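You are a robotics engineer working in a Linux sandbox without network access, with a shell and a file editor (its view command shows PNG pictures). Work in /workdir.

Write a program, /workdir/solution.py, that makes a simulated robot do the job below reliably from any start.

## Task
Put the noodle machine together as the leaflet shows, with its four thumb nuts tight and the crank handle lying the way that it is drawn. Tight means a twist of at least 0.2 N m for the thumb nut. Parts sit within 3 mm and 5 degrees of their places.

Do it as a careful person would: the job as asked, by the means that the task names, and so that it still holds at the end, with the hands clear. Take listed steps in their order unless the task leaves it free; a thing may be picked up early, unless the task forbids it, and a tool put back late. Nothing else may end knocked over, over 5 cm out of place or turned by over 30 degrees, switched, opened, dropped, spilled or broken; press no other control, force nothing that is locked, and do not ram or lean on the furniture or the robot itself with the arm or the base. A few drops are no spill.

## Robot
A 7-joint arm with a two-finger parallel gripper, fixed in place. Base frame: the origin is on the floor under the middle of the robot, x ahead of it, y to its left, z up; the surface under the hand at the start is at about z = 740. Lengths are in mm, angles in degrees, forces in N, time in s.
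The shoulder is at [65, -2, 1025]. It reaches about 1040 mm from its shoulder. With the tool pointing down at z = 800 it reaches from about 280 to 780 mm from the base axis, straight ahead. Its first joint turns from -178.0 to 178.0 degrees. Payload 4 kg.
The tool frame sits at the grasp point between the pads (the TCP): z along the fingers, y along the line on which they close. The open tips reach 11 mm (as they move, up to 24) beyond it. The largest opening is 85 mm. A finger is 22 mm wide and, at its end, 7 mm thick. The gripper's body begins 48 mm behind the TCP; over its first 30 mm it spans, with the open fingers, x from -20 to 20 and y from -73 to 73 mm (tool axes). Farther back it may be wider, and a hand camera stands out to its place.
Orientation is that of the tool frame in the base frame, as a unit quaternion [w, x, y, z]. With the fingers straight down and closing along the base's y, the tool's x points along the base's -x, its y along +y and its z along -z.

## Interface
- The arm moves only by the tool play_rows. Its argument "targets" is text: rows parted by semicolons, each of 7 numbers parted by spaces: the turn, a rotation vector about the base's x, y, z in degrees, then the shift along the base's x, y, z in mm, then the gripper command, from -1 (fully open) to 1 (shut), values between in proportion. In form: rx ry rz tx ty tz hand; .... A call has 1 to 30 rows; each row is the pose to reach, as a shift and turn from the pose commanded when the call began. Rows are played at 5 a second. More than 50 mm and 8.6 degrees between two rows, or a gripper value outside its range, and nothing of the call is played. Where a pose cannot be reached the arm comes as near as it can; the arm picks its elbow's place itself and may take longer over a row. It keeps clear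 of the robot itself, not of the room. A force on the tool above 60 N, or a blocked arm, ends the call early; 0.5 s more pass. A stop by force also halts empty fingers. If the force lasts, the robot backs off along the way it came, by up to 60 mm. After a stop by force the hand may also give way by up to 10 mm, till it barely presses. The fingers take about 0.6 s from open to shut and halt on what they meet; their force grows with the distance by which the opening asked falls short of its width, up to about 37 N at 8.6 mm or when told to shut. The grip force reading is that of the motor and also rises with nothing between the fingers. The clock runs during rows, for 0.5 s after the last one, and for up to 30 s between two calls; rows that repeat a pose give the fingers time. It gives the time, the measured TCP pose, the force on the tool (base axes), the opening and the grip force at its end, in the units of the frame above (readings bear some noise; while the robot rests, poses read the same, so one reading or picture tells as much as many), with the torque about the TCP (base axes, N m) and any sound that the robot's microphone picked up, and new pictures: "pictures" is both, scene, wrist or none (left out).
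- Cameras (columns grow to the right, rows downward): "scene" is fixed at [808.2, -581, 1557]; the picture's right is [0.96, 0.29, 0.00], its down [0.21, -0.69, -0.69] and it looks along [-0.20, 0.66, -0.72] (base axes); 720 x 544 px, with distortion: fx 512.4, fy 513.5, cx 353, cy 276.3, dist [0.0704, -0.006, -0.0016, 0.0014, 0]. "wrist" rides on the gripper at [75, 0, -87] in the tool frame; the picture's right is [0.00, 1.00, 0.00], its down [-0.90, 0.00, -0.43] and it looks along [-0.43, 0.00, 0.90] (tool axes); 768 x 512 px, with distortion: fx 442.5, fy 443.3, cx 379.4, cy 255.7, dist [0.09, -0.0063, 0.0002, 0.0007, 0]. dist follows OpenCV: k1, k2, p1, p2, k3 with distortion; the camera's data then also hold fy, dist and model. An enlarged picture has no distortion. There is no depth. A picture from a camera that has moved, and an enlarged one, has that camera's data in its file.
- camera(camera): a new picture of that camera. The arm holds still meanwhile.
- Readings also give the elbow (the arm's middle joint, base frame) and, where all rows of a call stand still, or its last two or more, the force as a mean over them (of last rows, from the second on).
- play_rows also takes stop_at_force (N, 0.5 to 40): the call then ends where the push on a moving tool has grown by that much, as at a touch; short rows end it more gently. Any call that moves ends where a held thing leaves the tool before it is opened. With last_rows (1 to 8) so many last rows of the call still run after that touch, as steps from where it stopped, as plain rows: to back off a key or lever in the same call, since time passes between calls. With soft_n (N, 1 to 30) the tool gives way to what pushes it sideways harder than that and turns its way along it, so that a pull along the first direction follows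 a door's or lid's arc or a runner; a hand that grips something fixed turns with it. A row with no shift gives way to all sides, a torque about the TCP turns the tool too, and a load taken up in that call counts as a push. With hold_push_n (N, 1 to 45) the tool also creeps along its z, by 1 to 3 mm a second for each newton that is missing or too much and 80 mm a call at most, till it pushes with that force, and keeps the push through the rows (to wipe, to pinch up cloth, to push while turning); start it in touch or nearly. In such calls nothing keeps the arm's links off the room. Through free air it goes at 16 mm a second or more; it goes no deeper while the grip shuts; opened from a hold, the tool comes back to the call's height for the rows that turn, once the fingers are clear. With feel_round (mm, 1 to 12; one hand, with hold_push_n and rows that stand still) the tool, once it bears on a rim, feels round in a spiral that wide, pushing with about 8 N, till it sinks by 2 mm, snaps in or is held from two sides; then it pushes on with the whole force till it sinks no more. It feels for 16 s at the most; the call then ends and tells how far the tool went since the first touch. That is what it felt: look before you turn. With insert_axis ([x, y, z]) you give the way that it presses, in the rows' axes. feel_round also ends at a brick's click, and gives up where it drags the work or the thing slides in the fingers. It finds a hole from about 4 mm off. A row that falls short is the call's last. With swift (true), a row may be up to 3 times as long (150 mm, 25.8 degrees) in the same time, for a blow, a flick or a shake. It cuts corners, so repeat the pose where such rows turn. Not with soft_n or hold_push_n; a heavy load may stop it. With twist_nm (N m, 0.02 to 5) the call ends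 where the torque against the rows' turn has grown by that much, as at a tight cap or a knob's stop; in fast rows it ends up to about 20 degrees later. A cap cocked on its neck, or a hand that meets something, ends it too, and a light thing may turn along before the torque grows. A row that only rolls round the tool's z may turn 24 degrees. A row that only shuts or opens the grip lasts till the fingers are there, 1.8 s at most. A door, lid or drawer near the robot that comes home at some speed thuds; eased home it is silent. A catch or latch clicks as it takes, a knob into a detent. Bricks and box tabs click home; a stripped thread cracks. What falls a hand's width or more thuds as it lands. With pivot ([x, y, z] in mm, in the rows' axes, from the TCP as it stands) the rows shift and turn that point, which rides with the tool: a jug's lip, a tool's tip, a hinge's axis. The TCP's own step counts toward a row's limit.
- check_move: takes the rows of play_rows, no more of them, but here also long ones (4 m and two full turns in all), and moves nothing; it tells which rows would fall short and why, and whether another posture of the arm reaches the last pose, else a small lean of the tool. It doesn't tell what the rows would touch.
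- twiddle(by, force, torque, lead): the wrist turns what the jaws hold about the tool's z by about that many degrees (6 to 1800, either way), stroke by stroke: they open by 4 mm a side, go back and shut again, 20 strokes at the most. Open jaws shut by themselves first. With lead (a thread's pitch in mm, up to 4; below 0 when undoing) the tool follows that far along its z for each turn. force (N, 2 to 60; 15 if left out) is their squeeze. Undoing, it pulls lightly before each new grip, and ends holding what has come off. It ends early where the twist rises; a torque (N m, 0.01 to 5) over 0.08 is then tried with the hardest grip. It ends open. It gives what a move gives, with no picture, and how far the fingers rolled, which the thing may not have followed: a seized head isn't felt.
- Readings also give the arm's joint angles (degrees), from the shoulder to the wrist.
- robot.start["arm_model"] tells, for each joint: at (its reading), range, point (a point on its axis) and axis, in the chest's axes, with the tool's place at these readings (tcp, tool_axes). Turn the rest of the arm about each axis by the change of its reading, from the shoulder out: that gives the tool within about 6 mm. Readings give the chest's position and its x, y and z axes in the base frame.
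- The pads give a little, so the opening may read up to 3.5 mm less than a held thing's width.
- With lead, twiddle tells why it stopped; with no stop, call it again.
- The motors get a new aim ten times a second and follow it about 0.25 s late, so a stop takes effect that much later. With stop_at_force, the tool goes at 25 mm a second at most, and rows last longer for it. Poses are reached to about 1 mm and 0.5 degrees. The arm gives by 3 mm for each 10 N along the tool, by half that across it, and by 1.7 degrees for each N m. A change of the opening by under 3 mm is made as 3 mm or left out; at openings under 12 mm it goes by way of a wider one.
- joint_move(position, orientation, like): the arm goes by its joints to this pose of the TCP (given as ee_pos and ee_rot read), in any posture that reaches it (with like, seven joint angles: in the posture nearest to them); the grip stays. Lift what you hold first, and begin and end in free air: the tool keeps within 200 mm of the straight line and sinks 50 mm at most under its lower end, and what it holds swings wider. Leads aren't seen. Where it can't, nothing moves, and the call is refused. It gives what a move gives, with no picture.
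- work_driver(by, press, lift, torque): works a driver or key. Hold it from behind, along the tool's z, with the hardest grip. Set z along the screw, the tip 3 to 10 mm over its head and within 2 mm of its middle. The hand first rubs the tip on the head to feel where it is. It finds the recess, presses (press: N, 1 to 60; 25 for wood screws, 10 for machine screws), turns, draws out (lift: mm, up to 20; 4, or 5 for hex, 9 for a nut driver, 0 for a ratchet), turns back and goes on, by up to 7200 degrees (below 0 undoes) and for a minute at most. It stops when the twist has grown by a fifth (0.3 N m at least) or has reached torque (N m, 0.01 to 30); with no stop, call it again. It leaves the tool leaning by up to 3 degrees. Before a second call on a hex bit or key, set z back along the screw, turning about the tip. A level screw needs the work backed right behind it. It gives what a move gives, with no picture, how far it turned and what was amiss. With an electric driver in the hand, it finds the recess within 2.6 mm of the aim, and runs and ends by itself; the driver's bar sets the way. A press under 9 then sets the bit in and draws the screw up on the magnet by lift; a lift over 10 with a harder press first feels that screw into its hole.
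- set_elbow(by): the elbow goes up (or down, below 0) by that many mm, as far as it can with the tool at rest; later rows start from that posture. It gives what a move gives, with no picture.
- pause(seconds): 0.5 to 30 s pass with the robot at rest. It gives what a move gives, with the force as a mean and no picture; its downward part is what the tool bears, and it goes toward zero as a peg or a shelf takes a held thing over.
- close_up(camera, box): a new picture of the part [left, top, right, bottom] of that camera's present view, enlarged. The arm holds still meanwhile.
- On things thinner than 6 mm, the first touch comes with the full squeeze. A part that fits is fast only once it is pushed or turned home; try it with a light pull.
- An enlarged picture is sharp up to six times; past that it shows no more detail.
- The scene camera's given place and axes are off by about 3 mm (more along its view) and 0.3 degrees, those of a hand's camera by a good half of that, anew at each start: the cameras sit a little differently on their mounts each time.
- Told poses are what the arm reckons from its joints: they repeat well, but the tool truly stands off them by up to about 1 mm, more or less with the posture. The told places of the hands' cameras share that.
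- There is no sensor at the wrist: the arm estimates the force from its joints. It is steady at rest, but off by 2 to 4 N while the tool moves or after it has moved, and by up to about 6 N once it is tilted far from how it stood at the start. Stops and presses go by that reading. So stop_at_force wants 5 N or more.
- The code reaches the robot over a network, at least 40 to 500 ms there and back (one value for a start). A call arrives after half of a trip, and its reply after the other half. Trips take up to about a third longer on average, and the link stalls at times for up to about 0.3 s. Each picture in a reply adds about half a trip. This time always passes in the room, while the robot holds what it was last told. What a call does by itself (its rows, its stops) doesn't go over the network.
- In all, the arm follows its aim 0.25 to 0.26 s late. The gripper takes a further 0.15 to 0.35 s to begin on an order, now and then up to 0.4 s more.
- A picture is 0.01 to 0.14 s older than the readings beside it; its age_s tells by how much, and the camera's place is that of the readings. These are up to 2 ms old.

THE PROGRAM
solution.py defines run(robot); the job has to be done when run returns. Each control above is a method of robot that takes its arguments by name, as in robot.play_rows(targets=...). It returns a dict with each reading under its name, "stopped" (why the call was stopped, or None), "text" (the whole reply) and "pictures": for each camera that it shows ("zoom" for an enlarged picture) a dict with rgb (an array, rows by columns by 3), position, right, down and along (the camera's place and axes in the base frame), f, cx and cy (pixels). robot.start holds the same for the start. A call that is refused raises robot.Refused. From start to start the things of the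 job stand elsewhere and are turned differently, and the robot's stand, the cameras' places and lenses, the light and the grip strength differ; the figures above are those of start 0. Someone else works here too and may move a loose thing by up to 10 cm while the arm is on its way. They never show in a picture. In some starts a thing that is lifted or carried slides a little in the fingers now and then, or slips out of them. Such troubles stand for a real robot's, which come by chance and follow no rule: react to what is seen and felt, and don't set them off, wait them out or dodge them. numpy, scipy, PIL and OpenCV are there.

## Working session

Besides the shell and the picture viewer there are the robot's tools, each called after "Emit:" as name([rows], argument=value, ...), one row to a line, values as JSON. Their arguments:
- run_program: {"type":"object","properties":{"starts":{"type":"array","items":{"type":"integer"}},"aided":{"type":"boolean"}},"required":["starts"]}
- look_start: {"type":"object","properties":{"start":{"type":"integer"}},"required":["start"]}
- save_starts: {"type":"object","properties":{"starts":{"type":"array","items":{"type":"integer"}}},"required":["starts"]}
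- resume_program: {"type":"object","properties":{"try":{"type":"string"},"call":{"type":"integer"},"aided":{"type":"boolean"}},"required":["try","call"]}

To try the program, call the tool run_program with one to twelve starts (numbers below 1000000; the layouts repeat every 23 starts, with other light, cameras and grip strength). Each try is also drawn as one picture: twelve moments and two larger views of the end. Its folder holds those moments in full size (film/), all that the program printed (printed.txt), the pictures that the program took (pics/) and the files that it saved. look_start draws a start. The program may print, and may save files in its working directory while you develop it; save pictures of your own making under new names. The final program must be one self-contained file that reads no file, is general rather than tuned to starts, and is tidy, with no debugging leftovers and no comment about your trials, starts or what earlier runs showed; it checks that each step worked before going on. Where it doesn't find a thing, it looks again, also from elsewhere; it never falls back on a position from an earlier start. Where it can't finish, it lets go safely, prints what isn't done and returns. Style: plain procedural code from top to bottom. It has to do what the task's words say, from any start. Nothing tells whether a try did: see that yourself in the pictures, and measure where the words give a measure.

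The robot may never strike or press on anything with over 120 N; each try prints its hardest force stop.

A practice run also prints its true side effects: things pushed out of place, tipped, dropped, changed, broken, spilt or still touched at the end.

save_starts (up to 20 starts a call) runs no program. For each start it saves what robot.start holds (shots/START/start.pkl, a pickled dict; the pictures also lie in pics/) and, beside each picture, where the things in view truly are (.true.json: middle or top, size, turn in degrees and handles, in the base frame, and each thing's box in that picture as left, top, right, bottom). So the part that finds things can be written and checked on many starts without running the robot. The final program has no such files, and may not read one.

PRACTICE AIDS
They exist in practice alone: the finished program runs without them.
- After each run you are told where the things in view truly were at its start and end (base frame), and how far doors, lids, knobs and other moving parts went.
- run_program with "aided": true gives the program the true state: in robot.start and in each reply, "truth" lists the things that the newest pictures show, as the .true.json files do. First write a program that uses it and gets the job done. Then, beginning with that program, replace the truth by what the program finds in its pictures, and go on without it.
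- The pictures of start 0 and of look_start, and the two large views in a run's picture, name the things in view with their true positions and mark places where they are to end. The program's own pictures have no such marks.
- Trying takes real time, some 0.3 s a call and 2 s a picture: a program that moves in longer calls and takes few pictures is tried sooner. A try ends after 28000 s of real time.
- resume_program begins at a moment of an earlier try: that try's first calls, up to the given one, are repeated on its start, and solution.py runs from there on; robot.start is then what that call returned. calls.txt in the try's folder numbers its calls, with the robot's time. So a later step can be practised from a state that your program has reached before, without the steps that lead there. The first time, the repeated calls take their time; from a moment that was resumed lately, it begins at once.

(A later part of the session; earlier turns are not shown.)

```bash
cd /workdir; cat src/g_handle.py
```

```text
# ---------------------------------------------------------------- taking and setting down


def feel_to(T, force=10.0):
    """Move gently to a pose; tells whether the hand met something on the way."""
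    stopped = follow([T], 5.0, stop_at_force=force)['stopped']
    check_load()
    return bool(stopped)


def raise_hand(height):
    free = shifted(STATE['tool'], 20 * way_out(STATE['tool']) * (STATE['held'] is None))
    rest = height - (free - STATE['tool'])[2, 3]
    follow([within_reach(shifted(free, [0, 0, h])) for h in np.linspace(0, rest, 5)], 25.0 if STATE['held'] is None else 10.0)
    check_load()


def give_up_on(thing, why):
    STATE['misses'].append((thing['name'], middle_of(thing['name'], thing['T'])))
    lose(thing)
    raise Trouble(why)


def sight(thing):
    """Make sure from close by that a loose thing lies where it is thought to, and refine its pose."""
    view, name, was = look(), thing['name'], thing['T']
    if thing['on'] is not None:
        cradle = thing['on']
        T, score = refit_thing(cradle, [view], 4.0)
        note('  cradle', np.round(step_of(inverse(cradle['T']) @ T), 1), round(score, 2))
        if score < least_score('cradle'):
            lose(cradle)
            raise Trouble('the cradle is not where it was')
        move_thing(cradle, T)
    T, score = refit_thing(thing, [view], 6.0)
    if thing['on'] is None and not thing['askew']:
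        search = search_area([view], was[:3, 3], 60 + thing['shape']['radius'])
        for rest in RESTS[name] if thing['fallen'] else RESTS[name][:1]:
            for U, rival in matches(name, search, 3, rest, thing)[:1]:
                note('  rival', np.round(middle_of(name, U) - middle_of(name, was), 1), np.round(U[2, :3], 1), round(rival, 2))
                same = np.linalg.norm(middle_of(name, U) - middle_of(name, T)) < thing['shape']['radius'] or score < least_score(name)
                if same and rival > (1.15 if U[2, :3] @ T[2, :3] > 0.9 else 1.0) * score and in_sight(thing, U, [view]):
                    T, score = U, rival
    note('  sight', name, np.round(step_of(inverse(was) @ T), 1), round(score, 2))
    if score < least_score(name) * (1.0 if thing['askew'] else 0.7):
        give_up_on(thing, 'the %s is not where it was' % name)
    move_thing(thing, tidied(name, T))
    if thing['askew']:
        thing['askew'] = thing['askew'] + [view]


def mark_load(thing, grasp):
    """Learn where the gripped part's edges show while it still lies as it was seen; later pictures are held against these."""
    tool, shape = STATE['tool'], thing['shape']
    T = tool @ inverse(grasp['G']) if thing['askew'] else thing['T']
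    view, others = look(), obstacles(thing)
    U, score = fit(shape, T, [view], [1, 1, 0.05, 0.02, 0.02, 0.5], [2.5, 2.5, 0, 0, 0, 0], level(shifted(T, tool[:3, 3] - T[:3, 3])), others)
    note('  gripped', np.round(step_of(inverse(tool) @ U @ grasp['G']), 1), round(score, 2))
    T = U if score > 0.2 else tool @ inverse(grasp['G'])
    index = visible_edges(shape, T, view, others)
    marks = {key: shape[key][index] for key in ('points', 'tangent', 'n1', 'n2', 'length')}
    if len(index) > 5:
        profile = edge_profiles(shape, T, view, index, 6)
        offset, merit = nearest_edges(profile, 1.3)
        size = (profile['points'] - view['T'][:3, 3]) @ view['T'][:3, 2] / view['lens'][0]
        marks['points'] = apply(inverse(T), profile['points'] + (offset * size)[:, None] * profile['normal'] @ view['T'][:3, :2].T)
        marks = {key: values[merit > 0.2] for key, values in marks.items()}
    note('  marks', len(marks['points']), 'of', len(index))
    STATE.update({'held': thing, 'hold': STATE['width'], 'in hand': inverse(tool) @ T, 'as taken': inverse(tool) @ T,
                  'marks': dict(shape, **marks, sharp=np.ones(len(marks['points']), bool), radius=0)})
    thing.update(on=None, askew=[])


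def take(thing, plan):
    """Look at a part from close by and grip it. Returns False where it turns out to need another grasp."""
    STATE['grip'] = -1.0
    for _ in range(3):
        travel(look_pose(thing['T'] @ plan['G']))
        sight(thing)
        cost, opening = rate_pick(thing, plan)
        T = thing['T'] @ plan['G']
        if cost + strain(T) > 25:
            return False
        if pose_error(look_pose(T))[0] < 12 and pose_error(look_pose(T))[1] < 10:
            break
    set_opening(opening)
    follow([shifted(T, [0, 0, 45])], 20.0)
    met = feel_to(T)
    note('  down', met, np.round(step_of(inverse(T) @ STATE['tool']), 1))
    if met and pose_error(T)[0] > 2.5:
        give_up_on(thing, 'the fingers met something at the ' + thing['name'])
    settle(T)
    reply = set_opening(plan['width'] - 14 if plan['width'] > 27 else 0)
    note('  closed', reply['grip_width'], reply['gripper_force'], np.round(step_of(inverse(T) @ STATE['tool']), 1), reply['force'], 't=%.1f' % reply['time'])
    if not max(1.2, plan['width'] - 3.6) < STATE['width'] < plan['width'] + 2.5:
        set_opening(max(opening, STATE['width'] + 4))
        give_up_on(thing, 'the fingers missed the ' + thing['name'])
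    return True


def sight_load(view):
    """See how the part sits in the fingers: it may have slid down along the pads, or turned between them."""
    thing, tool = STATE['held'], STATE['tool']
    pads = tool @ pose(z=tip_length(STATE['hold']) - 6)
    pads[:3, :3] = np.column_stack([np.cross(tool[:3, 1], way_out(tool)), tool[:3, 1], way_out(tool)])
    turning = 1.0 if thing['name'] == 'finger guard' else 0.15
    tries = [fit(STATE['marks'], tool @ STATE['in hand'], [dict(view, hand=[])], [0.15 * k, 0.15, 0.4 * k, turning, 0.4 * k, turning], reach, pads)
             for k, reach in ((1, None), (3, [6, 0, 14, 0, 24, 0]))]
    T, score = tries[1] if tries[1][1] > 1.25 * tries[0][1] else tries[0]
    note('  load', [(np.round(step_of(inverse(pads) @ U @ inverse(tool @ STATE['as taken']) @ pads), 1), round(float(s), 2)) for U, s in tries])
    if score > 0.2:
        STATE['in hand'], view['hand'] = inverse(tool) @ T, view['hand'][:1] + [(thing['shape'], T)]


def sight_frame(view):
    """Where the view shows the frame, make sure that it stands where it did; refine its pose if edges show both ways."""
    frame = named('frame')[0]
    T = shifted(frame['T'], [0, 0, TABLE - frame['T'][2, 3]])
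    T, score = fit(frame['shape'], T, [view], [1, 1, 0.25, 0.001, 0.001, 0.08], [4, 4, 0, 0, 0, 1.5], others=obstacles(frame))
    tangents = frame['shape']['tangent'][visible_edges(frame['shape'], T, view, obstacles(frame))]
    note('  frame', np.round(step_of(inverse(frame['T']) @ T), 2), len(tangents), round(score, 2))
    if score < 0.2 and len(tangents) > 150:
        raise Trouble('the frame is not where it was')
    if score > 0.2 and (abs(tangents[:, :2]) < 0.5).sum(0).min() > 80:
        move_thing(frame, T)


def line_up(seat, offset):
    """Hold the part at the offset from its seat (both in the frame's axes), as the camera sees the two."""
    frame = named('frame')[0]
    for _ in range(4):
        view = look()
        sight_load(view)
        sight_frame(view)
        T = frame['T'] @ shifted(seat, offset) @ inverse(STATE['in hand'])
        if joints_for(T) is None or pose_error(T)[1] > 12:
            raise Trouble('the %s has turned too far in the fingers' % STATE['held']['name'])
        off, turned = pose_error(T)
        if off > 5:
            settle(shifted(T, [0, 0, max(0, STATE['tool'][2, 3] - T[2, 3])]), 1.5, 1.0)
            if feel_to(T) and pose_error(T)[0] > 3:
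                raise Trouble('something is in the way over the frame')
        settle(T)
        check_load()
        if off < 1.5 and turned < 1:
            break


def let_go():
    thing = STATE['held']
    thing.update(T=STATE['tool'] @ STATE['in hand'], lost=False)
    set_opening(release_width(STATE['hold']))
    STATE['held'] = None


def set_down(goal):
    """Stand the held part on the table. The spot counts as blocked unless the part gets there."""
    thing = STATE['held']
    STATE['misses'].append(('room', middle_of(thing['name'], goal)))
    carry(goal @ inverse(STATE['in hand']))
    sight_load(look())
    T = goal @ inverse(STATE['in hand'])
    if joints_for(T) is None or not clears_table(shifted(T, [0, 0, 4]), STATE['hold']):
        T = shifted(STATE['tool'], [0, 0, TABLE - apply(STATE['tool'], carried_points())[:, 2].min()])
    settle(shifted(T, [0, 0, max(10, STATE['tool'][2, 3] - T[2, 3])]), 1.5, 1.0)
    met = feel_to(shifted(T, [0, 0, -2]), 7.0)
    note('  set down', met, np.round(STATE['tool'][:3, 3] - T[:3, 3], 1))
    if STATE['tool'][2, 3] > T[2, 3] + 15:
        raise Trouble('something is in the way on the table')
    STATE['misses'].pop()
    let_go()
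    thing['T'] = tidied(thing['name'], goal)
    raise_hand(50)


def put_aside():
    """Stand the held part on a free spot, upright if that can be done with this grip."""
    thing, G, options = STATE['held'], inverse(STATE['in hand']), []
    thing['T'] = STATE['tool'] @ STATE['in hand']
    for rank, rest in enumerate(rest @ S for rest in RESTS[thing['name']] for S in HALF_TURNS):
        for same_heading in free_spots(thing, rest) if (rest @ G)[2, 2] < -0.5 else []:
            options += [(cost + strain(T @ G) + 3 * bool(rank > 1), T) for T, cost in same_heading[::5]]
    options = sorted(options, key=lambda option: option[0])[:40]
    rated = [(cost + min(20, rate_place(thing, shifted(T @ G, [0, 0, 3]), STATE['hold'], True)[0]), T) for cost, T in options]
    if not rated:
        raise Trouble('there is no room to put the %s down' % thing['name'])
    set_down(min(rated, key=lambda option: option[0])[1])
    thing['fallen'] = True


# ---------------------------------------------------------------- fitting the parts

ARM_GIVES = 8.0
NUT_OPENING = 38.0
THREAD = 6.0


def insert(name, seat, entry, drop):
    """Bring the held part from its entry to its seat; where it catches, look again and feel for the way in."""
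    frame, way = named('frame')[0], entry / np.linalg.norm(entry)
    slack = {'thumb nut': THREAD + 3, 'crank handle': 3.0}.get(name, 4.0)
    for attempt in range(4):
        line_up(seat, entry)
        outward = frame['T'][:3, :3] @ way
        T = shifted(frame['T'] @ seat @ inverse(STATE['in hand']), drop * outward)
        met = feel_to(shifted(T, -1.5 * outward * (drop == 0)))
        note('  placed', met, np.round(frame['T'][:3, :3].T @ (STATE['tool'][:3, 3] - T[:3, 3]), 1), STATE['reply']['force'])
        if (STATE['tool'][:3, 3] - T[:3, 3]) @ outward > slack and (attempt > 0 or name == 'crank handle') and drop == 0:
            play([STATE['tool']] * 5, hold_push_n=10, feel_round=4, insert_axis=list(-outward))
            check_load()
            note('  felt', np.round(frame['T'][:3, :3].T @ (STATE['tool'][:3, 3] - T[:3, 3]), 1), STATE['reply']['stopped'])
        left = (STATE['tool'][:3, 3] - T[:3, 3]) @ outward
        if left < slack:
            return
        follow([shifted(STATE['tool'], (np.linalg.norm(entry) - left - drop) * outward)], 8.0)
        check_load()
    raise Trouble('the %s does not go in' % name)


def straddle(seat):
    """Set the open fingers round the nut, their tips just over the bar, and turn back the wrist that the strokes wind up."""
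    set_opening(NUT_OPENING)
    tool = STATE['tool']
    wound = to_polar(tool, STATE['reply']['joint angles'][6])[5] - 45
    drive([tool @ pose(yaw=share * wound) for share in (0.25, 0.5, 0.75, 1)], 10.0)
    tool = STATE['tool']
    feel_to(shifted(tool, seat[:3, 3] - (4.5 + tip_length(25)) * tool[:3, 2] - tool[:3, 3]))


def screw_down(nut, seat):
    """Twiddle a nut that sits on its stud until it is tight. One that does not take the thread is drawn off again."""
    STATE['held'] = None
    nut.update(T=seat, lost=False)
    for _ in range(7):
        straddle(seat)
        reply = take_reading(STATE['robot'].twiddle(by=1800, force=20, torque=0.35, lead=1.0))
        note('  twiddle', np.round(STATE['tool'][:3, 3] - seat[:3, 3], 1), np.round(reply['joint angles']), reply.get('fingers rolled'), reply['grip_width'], reply['stopped'])
        twist = re.search(r'at about ([\d.]+) N m', reply['stopped'] or '')
        if 'rose to the torque' in (reply['stopped'] or '') or twist and float(twist.group(1)) >= 0.27:
            set_opening(NUT_OPENING)
            return
        if np.linalg.norm(STATE['tool'][:2, 3] - seat[:2, 3]) > 6 or STATE['width'] < 20:
            break
    else:
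        straddle(seat)
        set_opening(0)
        nut['T'] = shifted(seat, [0, 0, THREAD])
        mark_load(nut, {'G': inverse(nut['T']) @ STATE['tool']})
        if not feel_to(shifted(STATE['tool'], [0, 0, 20]), 12.0):
            raise Trouble('the thumb nut does not take the thread')
    STATE['held'] = None
    set_opening(NUT_OPENING)
    lose(nut)
    raise Trouble('the thumb nut is not tight')


def return_to_nut(nut, place):
    """Bring the open fingers down round a nut that already sits on its stud."""
    G = grasps_of(nut)[0]['G']
    T = min(goals_for('thumb nut', place), key=lambda goal: goal[1] + arrival_strain(goal[0] @ G, goal[2]))[0] @ G
    travel(within_reach(shifted(T, [0, 0, 60])))
    set_opening(NUT_OPENING + 4)
    settle(within_reach(shifted(T, [0, 0, 25])))
    if feel_to(T) and pose_error(T)[0] > 5:
        give_up_on(nut, 'the fingers met something at the thumb nut')


def misfit(name, T, place):
    """How far a pose is from a place in the frame, as a share of what may be allowed."""
    seat = named('frame')[0]['T'] @ pose(*place)
    axes = [0] if 'roller' in name else [2] if name == 'thumb nut' else [0, 2]
    cosines = (seat[:3, axes] * T[:3, axes]).sum(0)
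    cosines[0] = cosines[0] if name in SYMMETRIES and name != 'ribbed roller' else abs(cosines[0])
    off = apply(T, SOCKET_END) - apply(seat, SOCKET_END) if name == 'crank handle' else middle_of(name, T) - middle_of(name, seat)
    return max(np.linalg.norm(off) / 3.0, np.degrees(np.arccos(min(1.0, cosines.min()))) / (12.0 if name == 'crank handle' else 5.0))


def sits_rightly(thing, place):
    """See that the part which was let go sits at its place."""
    view = look()
    sight_frame(view)
    name, seat = thing['name'], thing['T']
    if name == 'crank handle':
        T, score = fit(thing['shape'], seat, [view], [1, 0.1, 0.1, 2, 1, 0.5], [12, 0, 0, 8, 0, 0], seat @ pose(*SOCKET_END), obstacles(thing))
    else:
        T, score = fit(thing['shape'], seat, [view], [0.3, 0.3, 1, 0.3, 0.3, 0.3], [0, 0, 12, 0, 0, 0], level(seat), obstacles(thing))
    note('  check', np.round(step_of(inverse(level(seat)) @ T @ inverse(seat) @ level(seat)), 1), round(score, 2), 'misfit %.2f' % misfit(name, T, place))
    return score > 0.7 * least_score(name) and misfit(name, T, place) < 1


def lies_at(thing, place):
    """Whether a part that was thought loose is at the place; a nut may still stand anywhere on its thread."""
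    heights = (0, THREAD / 2, THREAD, 1.5 * THREAD) if thing['name'] == 'thumb nut' else (0,)
    return any(misfit(thing['name'], shifted(thing['T'], [0, 0, -height]), place) < 1 for height in heights)


def finish(thing, place, seat):
    """Tighten a nut or let go of any other part, take the hand away, and see that the part sits rightly."""
    frame = named('frame')[0]
    if thing['name'] == 'thumb nut':
        seat = pose(*place)
        screw_down(thing, frame['T'] @ seat)
    else:
        let_go()
    thing.update(T=frame['T'] @ seat, on=frame, place=place, askew=[])
    raise_hand(60)
    if not sits_rightly(thing, place):
        lose(thing)
        raise Trouble('the %s does not sit rightly' % thing['name'])


def fit_part(name, place):
    """Bring one more part of this kind to its place, or to a handier spot on the way there."""
    frame = named('frame')[0]
    loose = [thing for thing in named(name) if thing['on'] is not frame and not thing['lost']]
    if frame['lost'] or not loose:
        raise Trouble('the %s is not to be found' % ('frame' if frame['lost'] else name))
    for thing in loose:
        if lies_at(thing, place):
            if name == 'thumb nut':
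                return_to_nut(thing, place)
                finish(thing, place, pose(*place))
            thing.update(on=frame, place=place, askew=[])
            return
    thing, plan = choose_move(loose, goals_for(name, place))
    if plan is None:
        give_up_on(loose[0], 'there is no way to bring the %s to its place' % name)
    note('STEP', name, place, 'staging %s cost %.1f drop %d opening %d width %.1f' % tuple(plan[k] for k in ('staging', 'total', 'drop', 'opening', 'width')), 'lean %d' % np.degrees(np.arccos(-(thing['T'] @ plan['G'])[2, 2] * 0.99999)), np.round(thing['T'][:3, 3]), np.round(thing['T'][2, :3], 1), '->', np.round(plan['goal'][2, :3], 1), 't=%.0f' % STATE['reply']['time'])
    STATE['trouble spot'] = thing['T'][:3, 3]
    seat, entry = inverse(frame['T']) @ plan['goal'], entry_of(name, place)
    if not take(thing, plan):
        return
    mark_load(thing, plan)
    if plan['staging']:
        set_down(plan['goal'])
        return
    carry(frame['T'] @ shifted(seat, entry + [0, 0, 15]) @ inverse(STATE['in hand']))
    STATE['trouble spot'] = apply(frame['T'], place)
    insert(name, seat, entry, plan['drop'])
    finish(thing, place, seat)


def make_room():
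    """Where the leaflet is in the crank's way, slide the frame a little, as soon as the things round it allow that."""
    frame = named('frame')[0]
    plan = not frame['lost'] and crank_room(frame['T']) < 8 and plan_move(frame, drag_goals(frame), True, 16.0)
    if plan and take(frame, plan):
        T = plan['goal'] @ inverse(frame['T']) @ STATE['tool']
        pull = T[:3, 3] - STATE['tool'][:3, 3]
        reply = follow([shifted(T, ARM_GIVES * pull / np.linalg.norm(pull))], 4.0, stop_at_force=40)
        note('DRAG', np.round(step_of(inverse(frame['T']) @ plan['goal']), 1), reply['stopped'], reply['force'], reply['wrist_torque'], reply['grip_width'])
        set_opening(plan['opening'])
        move_thing(frame, plan['goal'])
        STATE['trouble spot'] = frame['T'][:3, 3]
        recover()


def recover():
    """After trouble: free the hand, and see how things now stand."""
    if STATE['held'] is not None:
        put_aside()
    else:
        raise_hand(60)
    STATE['grip'] = -1.0
    lost = [thing['T'][:3, 3] for thing in lost_things() if thing['T'] is not None]
    review(lost[0] if lost else STATE['trouble spot'])
```

```bash
cd /workdir; ls runs | tail -20; d=$(ls -d runs/*start50 | tail -1); echo $d; cat $d/printed.txt | head -50; cat /tmp/x_resume.py | tail -30
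```

```text
023_start61
023_start62
023_start67
023_start68
024_start60
025_start46
025_start47
025_start48
025_start49
025_start50
025_start51
025_start52
025_start63
025_start64
025_start65
025_start66
025_start83
026_start50
027_start50
028_start50
runs/028_start50
0.28 1800 32 s [ 38.  44.  14.  70. -10.  66. -79.] [0.15, -0.11, -0.14] 346.0 4 the twist at the wrist rose to the torque asked for []
0.28 1800 12 s [ 23.  45. -15.  70.  12.  66.  24.] [0.04, 0.07, -0.31] 11.0 2 the twist at the wrist rose to the torque asked for []
0.28 1800 12 s [ 22.  45. -15.  69.  12.  66.  25.] [-0.01, -0.19, -0.3] 11.0 2 the twist at the wrist rose to the torque asked for []
0.25 1800 12 s [ 22.  46. -15.  69.  12.  67.  25.] [-0.13, -0.03, -0.34] 2.0 2 the twist at the wrist rose to the torque asked for []
0.31 400 45 s [  49.   48.   38.   71.  -29.   70. -168.] [-0.04, -0.02, -0.17] 400.0 6 None []
0.35 400 28 s [  48.   47.   35.   71.  -26.   69. -157.] [0.23, 0.02, -0.15] 400.0 3 None []
0.5 400 25 s [  48.   47.   36.   71.  -26.   69. -157.] [0.09, 0.21, -0.16] 400.0 3 None []
0.28 90 23 s [ 31.  44.   2.  70.  -1.  66. -36.] [0.02, -0.22, -0.21] 67.0 4 the twist at the wrist rose to the torque asked for []
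0.28 1800 13 s [ 24.  46. -13.  69.  11.  67.  19.] [0.07, -0.1, -0.22] 17.0 2 the twist at the wrist rose to the torque asked for []


def run(robot):
    import pickle, base64
    things, st, t = pickle.loads(base64.b64decode("gASVWBYAAAAAAABdlCh9lCiMBG5hbWWUjAVmcmFtZZSMBXNoYXBllE6MAVSUjBZudW1weS5fY29yZS5tdWx0aWFycmF5lIwMX3JlY29uc3RydWN0lJOUjAVudW1weZSMB25kYXJyYXmUk5RLAIWUQwFilIeUUpQoSwFLBEsEhpRoCYwFZHR5cGWUk5SMAmY4lImIh5RSlChLA4wBPJROTk5K/////0r/////SwB0lGKJQ4Cd/Y76dqDmP+TUxNHFoOY/yMZcUZD7AL+aU6D985eAQIr87tHFoOa/kxnK+nag5j+sf6Gp8pfGPiPzT+xFiXZADcg1pHcD+j409dy4UwX2Pghmt////+8/DAzLLrUfh0AAAAAAAAAAAAAAAAAAAAAAAAAAAAAAAAAAAAAAAADwP5R0lGKMAm9ulE6MBGxvc3SUiYwGZmFsbGVulImMBWFza2V3lF2UdX2UKGgCjAZjcmFkbGWUaAROaAVoCGgLSwCFlGgNh5RSlChLAUsESwSGlGgViUOA8G0wjftG4T8Ero2NXe/qP5iIdxkBqEO/fzJs2rAvcUAulE2lXe/qv2JwBvz7RuE/814uIR1gMD/BSE1naQyAQPXmq5IlgUE/pOvq8a8/OD/J6KWO///vPzVwcAhnJodAAAAAAAAAAAAAAAAAAAAAAAAAAAAAAAAAAAAAAAAA8D+UdJRiaBpOaBuJaByJaB1dlHV9lChoAowHY2F0Y2hlcpRoBE5oBWgIaAtLAIWUaA2HlFKUKEsBSwRLBIaUaBWJQ4Ca/Y76dqDmP9nUxNHFoOY/yMZcUZD7AL8wjmpob6x9QIn87tHFoOa/mRnK+nag5j/Lf6Gp8pfGPlT6aJrbBXNAEMg1pHcD+j4u9dy4UwX2PhBmt////+8/AE52w7GPh0AAAAAAAAAAAAAAAAAAAAAAAAAAAAAAAAAAAAAAAADwP5R0lGJoGmgDaBuJaByJaB1dlIwFcGxhY2WUSwBHwFPgAAAAAABLDoeUdX2UKGgCjAxmaW5nZXIgZ3VhcmSUaAROaAVoCGgLSwCFlGgNh5RSlChLAUsESwSGlGgViUOAPvFaVE5s6L97dRS/KK3kv5dyuEllj/u+mFt7IHBggkBR7rS+KK3kP/9xlVRObOi//Z9ZXnARAD+UjjVnuAuEQPt+9qlC5gS/GjVZMq3g2j42+4/////vPyvm0sX+IIdAAAAAAAAAAAAAAAAAAAAAAAAAAAAAAAAAAAAAAAAA8D+UdJRiaBpOaBuJaByJaB1dlHV9lChoAowKZmVlZCBjaHV0ZZRoBE5oBWgIaAtLAIWUaA2HlFKUKEsBSwRLBIaUaBWJQ4Bpsu3rKZ3mv2B/5VgSpOa/zL7CraJ1DT9LsrRUDBqKQFZLhlgSpOY/UVYK7Smd5r8jUDcYbD0Cvz3dsOaGYGRA3x8zk6fcED+wpcQycNDvPkrc0/7//+8/+SfCn34jh0AAAAAAAAAAAAAAAAAAAAAAAAAAAAAAAAAAAAAAAADwP5R0lGJoGk5oG4loHIloHV2UdX2UKGgCjAxjcmFuayBoYW5kbGWUaAROaAVoCGgLSwCFlGgNh5RSlChLAUsESwSGlGgViUOAMdowneQc5b9o5bjq+AvoP9vLSJMXiv4+mjSQtgtEh0BGe/rq+Avov4xfM53kHOW/x9FlvZut5b4tzfZlWJ1uQBYbX9oTAug+gE4KM78Z/r68Xb7////vP66LtdzLIIdAAAAAAAAAAAAAAAAAAAAAAAAAAAAAAAAAAAAAAAAA8D+UdJRiaBpOaBuJaByJaB1dlHV9lChoAowJY2xhbXAgYmFylGgETmgFaAhoC0sAhZRoDYeUUpQoSwFLBEsEhpRoFYlDgJn9jvp2oOa/49TE0cWg5r/HxlxRkPsAv2e5ZlctQIJAhfzu0cWg5j+UGcr6dqDmv5d/oanyl8Y+EriLK7o4c0ALyDWkdwP6vjj13LhTBfa+B2a3////7z/rM0X+uJeKQAAAAAAAAAAAAAAAAAAAAAAAAAAAAAAAAAAAAAAAAPA/lHSUYmgaaANoG4loHIhoHV2UaDFLS0sAS2+HlHV9lChoAmhPaAROaAVoCGgLSwCFlGgNh5RSlChLAUsESwSGlGgViUOAm/2O+nag5j/f1MTRxaDmP8jGXFGQ+wC/e45l01f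ffUCI/O7RxaDmv5UZyvp2oOY/r3+hqfKXxj4OvAwg1Nl5QAzINaR3A/o+M/XcuFMF9j4IZrf////vP80mQV+xl4pAAAAAAAAAAAAAAAAAAAAAAAAAAAAAAAAAAAAAAAAA8D+UdJRiaBpoA2gbiWgciWgdXZRoMUq1////SwBLb4eUdX2UKGgCjA1iZWFyaW5nIGJsb2NrlGgETmgFaAhoC0sAhZRoDYeUUpQoSwFLBEsEhpRoFYlDgJj9jvp2oOa/3NTE0cWg5r/HxlxRkPsAv6+gqE5i331Aifzu0cWg5j+YGcr6dqDmv7t/oanyl8Y+yj/wQNPZeUAPyDWkdwP6vjX13LhTBfa+C2a3////7z+zwEZfsR+IQAAAAAAAAAAAAAAAAAAAAAAAAAAAAAAAAAAAAAAAAPA/lHSUYmgaaANoG4loHIloHV2UaDFKtf///0sASyCHlHV9lChoAmhiaAROaAVoCGgLSwCFlGgNh5RSlChLAUsESwSGlGgViUOAmf2O+nag5r/g1MTRxaDmv8nGXFGQ+wC/gEIIlTJAgkCJ/O7RxaDmP5YZyvp2oOa/y3+hqfKXxj7JO29MuThzQA/INaR3A/q+NvXcuFMF9r4LZrf////vP87NSv64H4hAAAAAAAAAAAAAAAAAAAAAAAAAAAAAAAAAAAAAAAAA8D+UdJRiaBpoA2gbiWgciWgdXZRoMUtLSwBLIIeUdX2UKGgCaGJoBE5oBWgIaAtLAIWUaA2HlFKUKEsBSwRLBIaUaBWJQ4CX/Y76dqDmv9/UxNHFoOa/ycZcUZD7AL/opwIiXd99QIf87tHFoOY/lxnK+nag5r/af6Gp8pfGPr3+FK/T2XlAC8g1pHcD+r439dy4UwX2vglmt////+8/0vxDX7FXiUAAAAAAAAAAAAAAAAAAAAAAAAAAAAAAAAAAAAAAAADwP5R0lGJoGmgDaBuJaByJaB1dlGgxSrX///9LAEtHh5R1fZQoaAJoYmgETmgFaAhoC0sAhZRoDYeUUpQoSwFLBEsEhpRoFYlDgJf9jvp2oOa/39TE0cWg5r/JxlxRkPsAvxhGtf4vQIJAifzu0cWg5j+XGcr6dqDmv8B/oanyl8Y+wfqTurk4c0ALyDWkdwP6vjT13LhTBfa+Cma3////7z/sCUj+uFeJQAAAAAAAAAAAAAAAAAAAAAAAAAAAAAAAAAAAAAAAAPA/lHSUYmgaaANoG4loHIloHV2UaDFLS0sAS0eHlHV9lChoAowJdGh1bWIgbnV0lGgETmgFaAhoC0sAhZRoDYeUUpQoSwFLBEsEhpRoFYlDgJz9jvp2oOY/4tTE0cWg5j/HxlxRkPsAv/acdAglynxAifzu0cWg5r+TGcr6dqDmP51/oanyl8Y+rX/KiqbEeEAKyDWkdwP6Pjf13LhTBfY+CGa3////7z+1L39RsOeKQAAAAAAAAAAAAAAAAAAAAAAAAAAAAAAAAAAAAAAAAPA/lHSUYmgaaANoG4loHIloHV2UaDFKtf///0fAOIAAAAAAAEt5h5R1fZQoaAJoh2gETmgFaAhoC0sAhZRoDYeUUpQoSwFLBEsEhpRoFYlDgJ39jvp2oOY/4tTE0cWg5j/IxlxRkPsAv1TzB/eH9H5Aivzu0cWg5r+TGcr6dqDmP6l/oanyl8Y+H9fK7QHvekAMyDWkdwP6PjP13LhTBfY+CGa3////7z/lsgFtsueKQAAAAAAAAAAAAAAAAAAAAAAAAAAAAAAAAAAAAAAAAPA/lHSUYmgaaANoG4loHIloHV2UaDFKtf///0dAOIAAAAAAAEt5h5R1fZQoaAJoh2gETmgFaAhoC0sAhZRoDYeUUpQoSwFLBEsEhpRoFYlDgOxkUWu3+O8/Ce87pemVpT9dW6ydZVGzvo3c2yCpb3RAQM00pemVpb/d/1Brt/jvP7GjJ++QucY+USASDWj6dkAiaBShhze1PozFbnYlTMa+kmf/////7z9fhKO8ISGHQAAAAAAAAAAAAAAAAAAAAAAAAAAAAAAAAAAAAAAAAPA/lHSUYmgaTmgbiWgciWgdXZR1fZQoaAJoh2gETmgFaAhoC0sAhZRoDYeUUpQoSwFLBEsEhpRoFYlDgNEMytGx/O8//Is6NxQWnb+Ffzvi7MrjviMbRKEQdIFAPhZ6OBQWnT9j3MvRsfzvPzv0EQcADuA+TBkSjgajXkCG2XliI1TjPjUpT/NDnOC+/dn1////7z9r01KyMSGHQAAAAAAAAAAAAAAAAAAAAAAAAAAAAAAAAAAAAAAAAPA/lHSUYmgaTmgbiWgciWgdXZR1fZQoaAKMB2xlYWZsZXSUaAROaAVoCGgLSwCFlGgNh5RSlChLAUsESwSGlGgViUOAh6GGX8vM5D8ASNK7YlHoP6S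Hay4/aSM/kAG50kXjh0COOjPCYlHov0JcTGDLzOQ/4ltT+Ul4Bz+Pk/RDhrd0QKpVi2sPURC/ZXEAQqaQIr/0H5P5///vP9N3dHWCIIdAAAAAAAAAAAAAAAAAAAAAAAAAAAAAAAAAAAAAAAAA8D+UdJRiaBpOaBuJaByJaB1dlHV9lChoAowNc21vb3RoIHJvbGxlcpRoBE5oBWgIaAtLAIWUaA2HlFKUKEsBSwRLBIaUaBWJQ4CZ/Y76dqDmP97UxNHFoOY/ysZcUZD7AL8poaEk8JeAQIX87tHFoOa/lxnK+nag5j/Lf6Gp8pfGPnCSHZBGiXZAD8g1pHcD+j459dy4UwX2Pgtmt////+8/WO/GLrXviEAAAAAAAAAAAAAAAAAAAAAAAAAAAAAAAAAAAAAAAADwP5R0lGJoGmgDaBuJaByJaB1dlGgxSwBLAEs6h5R1fZQoaAJos2gETmgFaAhoC0sAhZRoDYeUUpQoSwFLBEsEhpRoFYlDgJn9jvp2oOY/39TE0cWg5j/IxlxRkPsAv7+kTo7tl4BAiPzu0cWg5r+XGcr6dqDmP8V/oanyl8Y+alFC/kaJdkANyDWkdwP6PjP13LhTBfY+CGa3////7z93K8QutSeKQAAAAAAAAAAAAAAAAAAAAAAAAAAAAAAAAAAAAAAAAPA/lHSUYmgaaANoG4loHIloHV2UaDFLAEsAS2GHlHV9lChoAowNcmliYmVkIHJvbGxlcpRoBE5oBWgIaAtLAIWUaA2HlFKUKEsBSwRLBIaUaBWJQ4Ca/Y76dqDmP9jUxNHFoOY/ycZcUZD7AL8fIGmL0YR9QIv87tHFoOa/mRnK+nag5j/Hf6Gp8pfGPvbfNypD3nJAEcg1pHcD+j4u9dy4UwX2Pg1mt////+8/YJLqnLGfiEAAAAAAAAAAAAAAAAAAAAAAAAAAAAAAAAAAAAAAAADwP5R0lGJoGmgDaBuJaByJaB1dlGgxSwBKrf///0swh5R1fZQoaAJoxmgETmgFaAhoC0sAhZRoDYeUUpQoSwFLBEsEhpRoFYlDgJn9jvp2oOa/EgB2LtKY478JtvYoUKDWP/MeEJf7qn5Ai/zu0cWg5j8J+F0daZjjv+H2T8OAoNY/SCP0NGkEdECnDjakdwP6vqdUcbez/98/oCVt7ZC26z/D0i+7sp+IQAAAAAAAAAAAAAAAAAAAAAAAAAAAAAAAAAAAAAAAAPA/lHSUYmgaaANoG4loHIloHV2UaDFLAErH////SzCHlHVlfZQojARncmlwlEc/uxsbGxsbGIwIc2hvdWxkZXKUaAhoC0sAhZRoDYeUUpQoSwFLA4WUaBWJQxiamZmZmRlOQJqZmZmZmbk/MzMzMzMDkECUdJRijAR0b29slGgIaAtLAIWUaA2HlFKUKEsBSwRLBIaUaBWJQ4DkTMZnNNbrP3BTU8F1jt+/SijQtJfZiT+amZmZmdl+QE5G/ww/j9+/zO44mrrW67/AbPCc83hKPwAAAAAA8HpAHPFVszWshT+tWHt8al98v5y18EBY/++/zczMzMyojUAAAAAAAAAAAAAAAAAAAAAAAAAAAAAAAAAAAAAAAADwP5R0lGKMBXdpZHRolEdAQvMzMzMzM4wMY2FtZXJhIGVycm9ylGgIaAtLAIWUaA2HlFKUKEsBSwRLBIaUaBWJQ4CIVbqm///vPyQJlwKseT8/nXEKgZvrNL89Z94pkrmev6CfSJUDbj+/c4pizvr/7z9eo8lkuc1hP/Vmg4QFMem/BU38GBv9ND9YKHMCZ81hvxlAxfD6/+8/e4L1clelF0AAAAAAAAAAAAAAAAAAAAAAAAAAAAAAAAAAAAAAAADwP5R0lGKMBm1pc3Nlc5RdlIwJd29yayBhcmVhlGgIaAtLAIWUaA2HlFKUKEsBSwxLA4aUaBWJQiABAAB0vpw5+d7gP5+TbYT8MOu/IkPLnHFvfcAc2IdtsUrhv479Yln87Oo/0rxBRzmrdsBPuaChp+zTv7sTVdTmaO4/IpU5qr7Of8CeZSRZ/Ozqv6VP6W2xSuG/VNxihqlmeEAvpMcZx//rP6bEklus/N4/JPdSE3NTi8CxfPu+KK3kP5xIrlRObOg/pja1A43Ti8Bk28dzakroP2s4aLXu1OQ/hc07WmMPjMDlGYpBxEvgv4160YMxiuu/TOQaio/gb0CsOmZVHOPuP/W6puQ0u9A/tkOGHiBVjcDZkh0cT/zsP9KFuboCHts/wmnmkxnei8A0A7Go6H3nv2cuUj+IuuW/l0TJ5TQ+ekBATP5Wah3nv1rDqdgSIea/+saxObD3eUCUdJRijAZtaWRkbGWUaAhoC0sAhZRoDYeUUpQoSwFLA4WUaBWJQxgHAq9vPseAQPhx3kA9T3VAu35Eunc1iUC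UdJRijAx0cm91YmxlIHNwb3SUaAhoC0sAhZRoDYeUUpQoSwFLA4WUaBWJQxisnZ+WxfJ+QAZl1pf67npAJm7gSzLmikCUdJRijAdhemltdXRolGgGjAZzY2FsYXKUk5RoFUMIAGzYN7n6QECUhpRSlIwFbG9va3OUS1iMBXRydXRolH2UjARob2xklEdAOTMzMzMzM4wHaW4gaGFuZJRoCGgLSwCFlGgNh5RSlChLAUsESwSGlGgViUOAS53EkllyeL8BsXZq2f/vP5jO0S0EwVE/ADBrcBzQ7L9VJ8mb2v/vPw1F08Ygcng/jIHIh7sAKj+ACA8nianbPw+QXd6aJyk/RiwOzebFUT/CSzu6/v/vv0ALd9Gl4zxAAAAAAAAAAAAAAAAAAAAAAAAAAAAAAAAAAAAAAAAA8D+UdJRijAhhcyB0YWtlbpRoCGgLSwCFlGgNh5RSlChLAUsESwSGlGgViUOAYHgpzHtjeL+OaP3S2v/vPy4KAOZEB+8+AM3rauCP77/PuATT2v/vP+PB4NZ7Y3g/LsuA5McO5r4AKjA9ANvjP1H/3hj6Pea+vAcEiIHl7j7IWun////vv2CJF0GrrTxAAAAAAAAAAAAAAAAAAAAAAAAAAAAAAAAAAAAAAAAA8D+UdJRidUdAkbZmZmZmZoeULg=="))
    STATE.update(st, held=None, robot=robot, looks=0)
    for d in things:
        THINGS.append(dict(d, shape=SHAPES[d['name']]))
    for d in THINGS:
        d['on'] = d['on'] and named(d['on'])[0]
    take_reading(robot.start)
    seat = named('frame')[0]['T'] @ pose(*STEPS[13][1])
    STATE['grip'] = grip_command(38)
    for torque, by in ((0.28, 1800), (0.28, 1800), (0.28, 1800), (0.25, 1800), (0.31, 400), (0.35, 400), (0.5, 400), (0.28, 90), (0.28, 1800)):
        straddle(seat)
        t = STATE['reply']['time']
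        reply = take_reading(robot.twiddle(by=by, force=20, torque=torque, lead=1.0))
        print(torque, by, '%.0f s' % (reply['time'] - t), np.round(reply['joint angles']), reply['wrist_torque'], reply.get('fingers rolled'), reply.get('strokes'), reply['stopped'], [l for l in reply['text'].split(chr(10)) if l.split(':')[0] not in ('time', 'ee_pos', 'ee_rot', 'force', 'mean force', 'wrist_torque', 'grip_width', 'gripper_force', 'joint angles', 'elbow', 'chest position', 'chest axes', 'fingers rolled', 'strokes', 'stopped')])
    for k, step in list(enumerate(STEPS))[13:13]:
        if not do_step(*step):
            print('failed', step)
            break
        checkpoint(k + 1)
    stand_clear()
```

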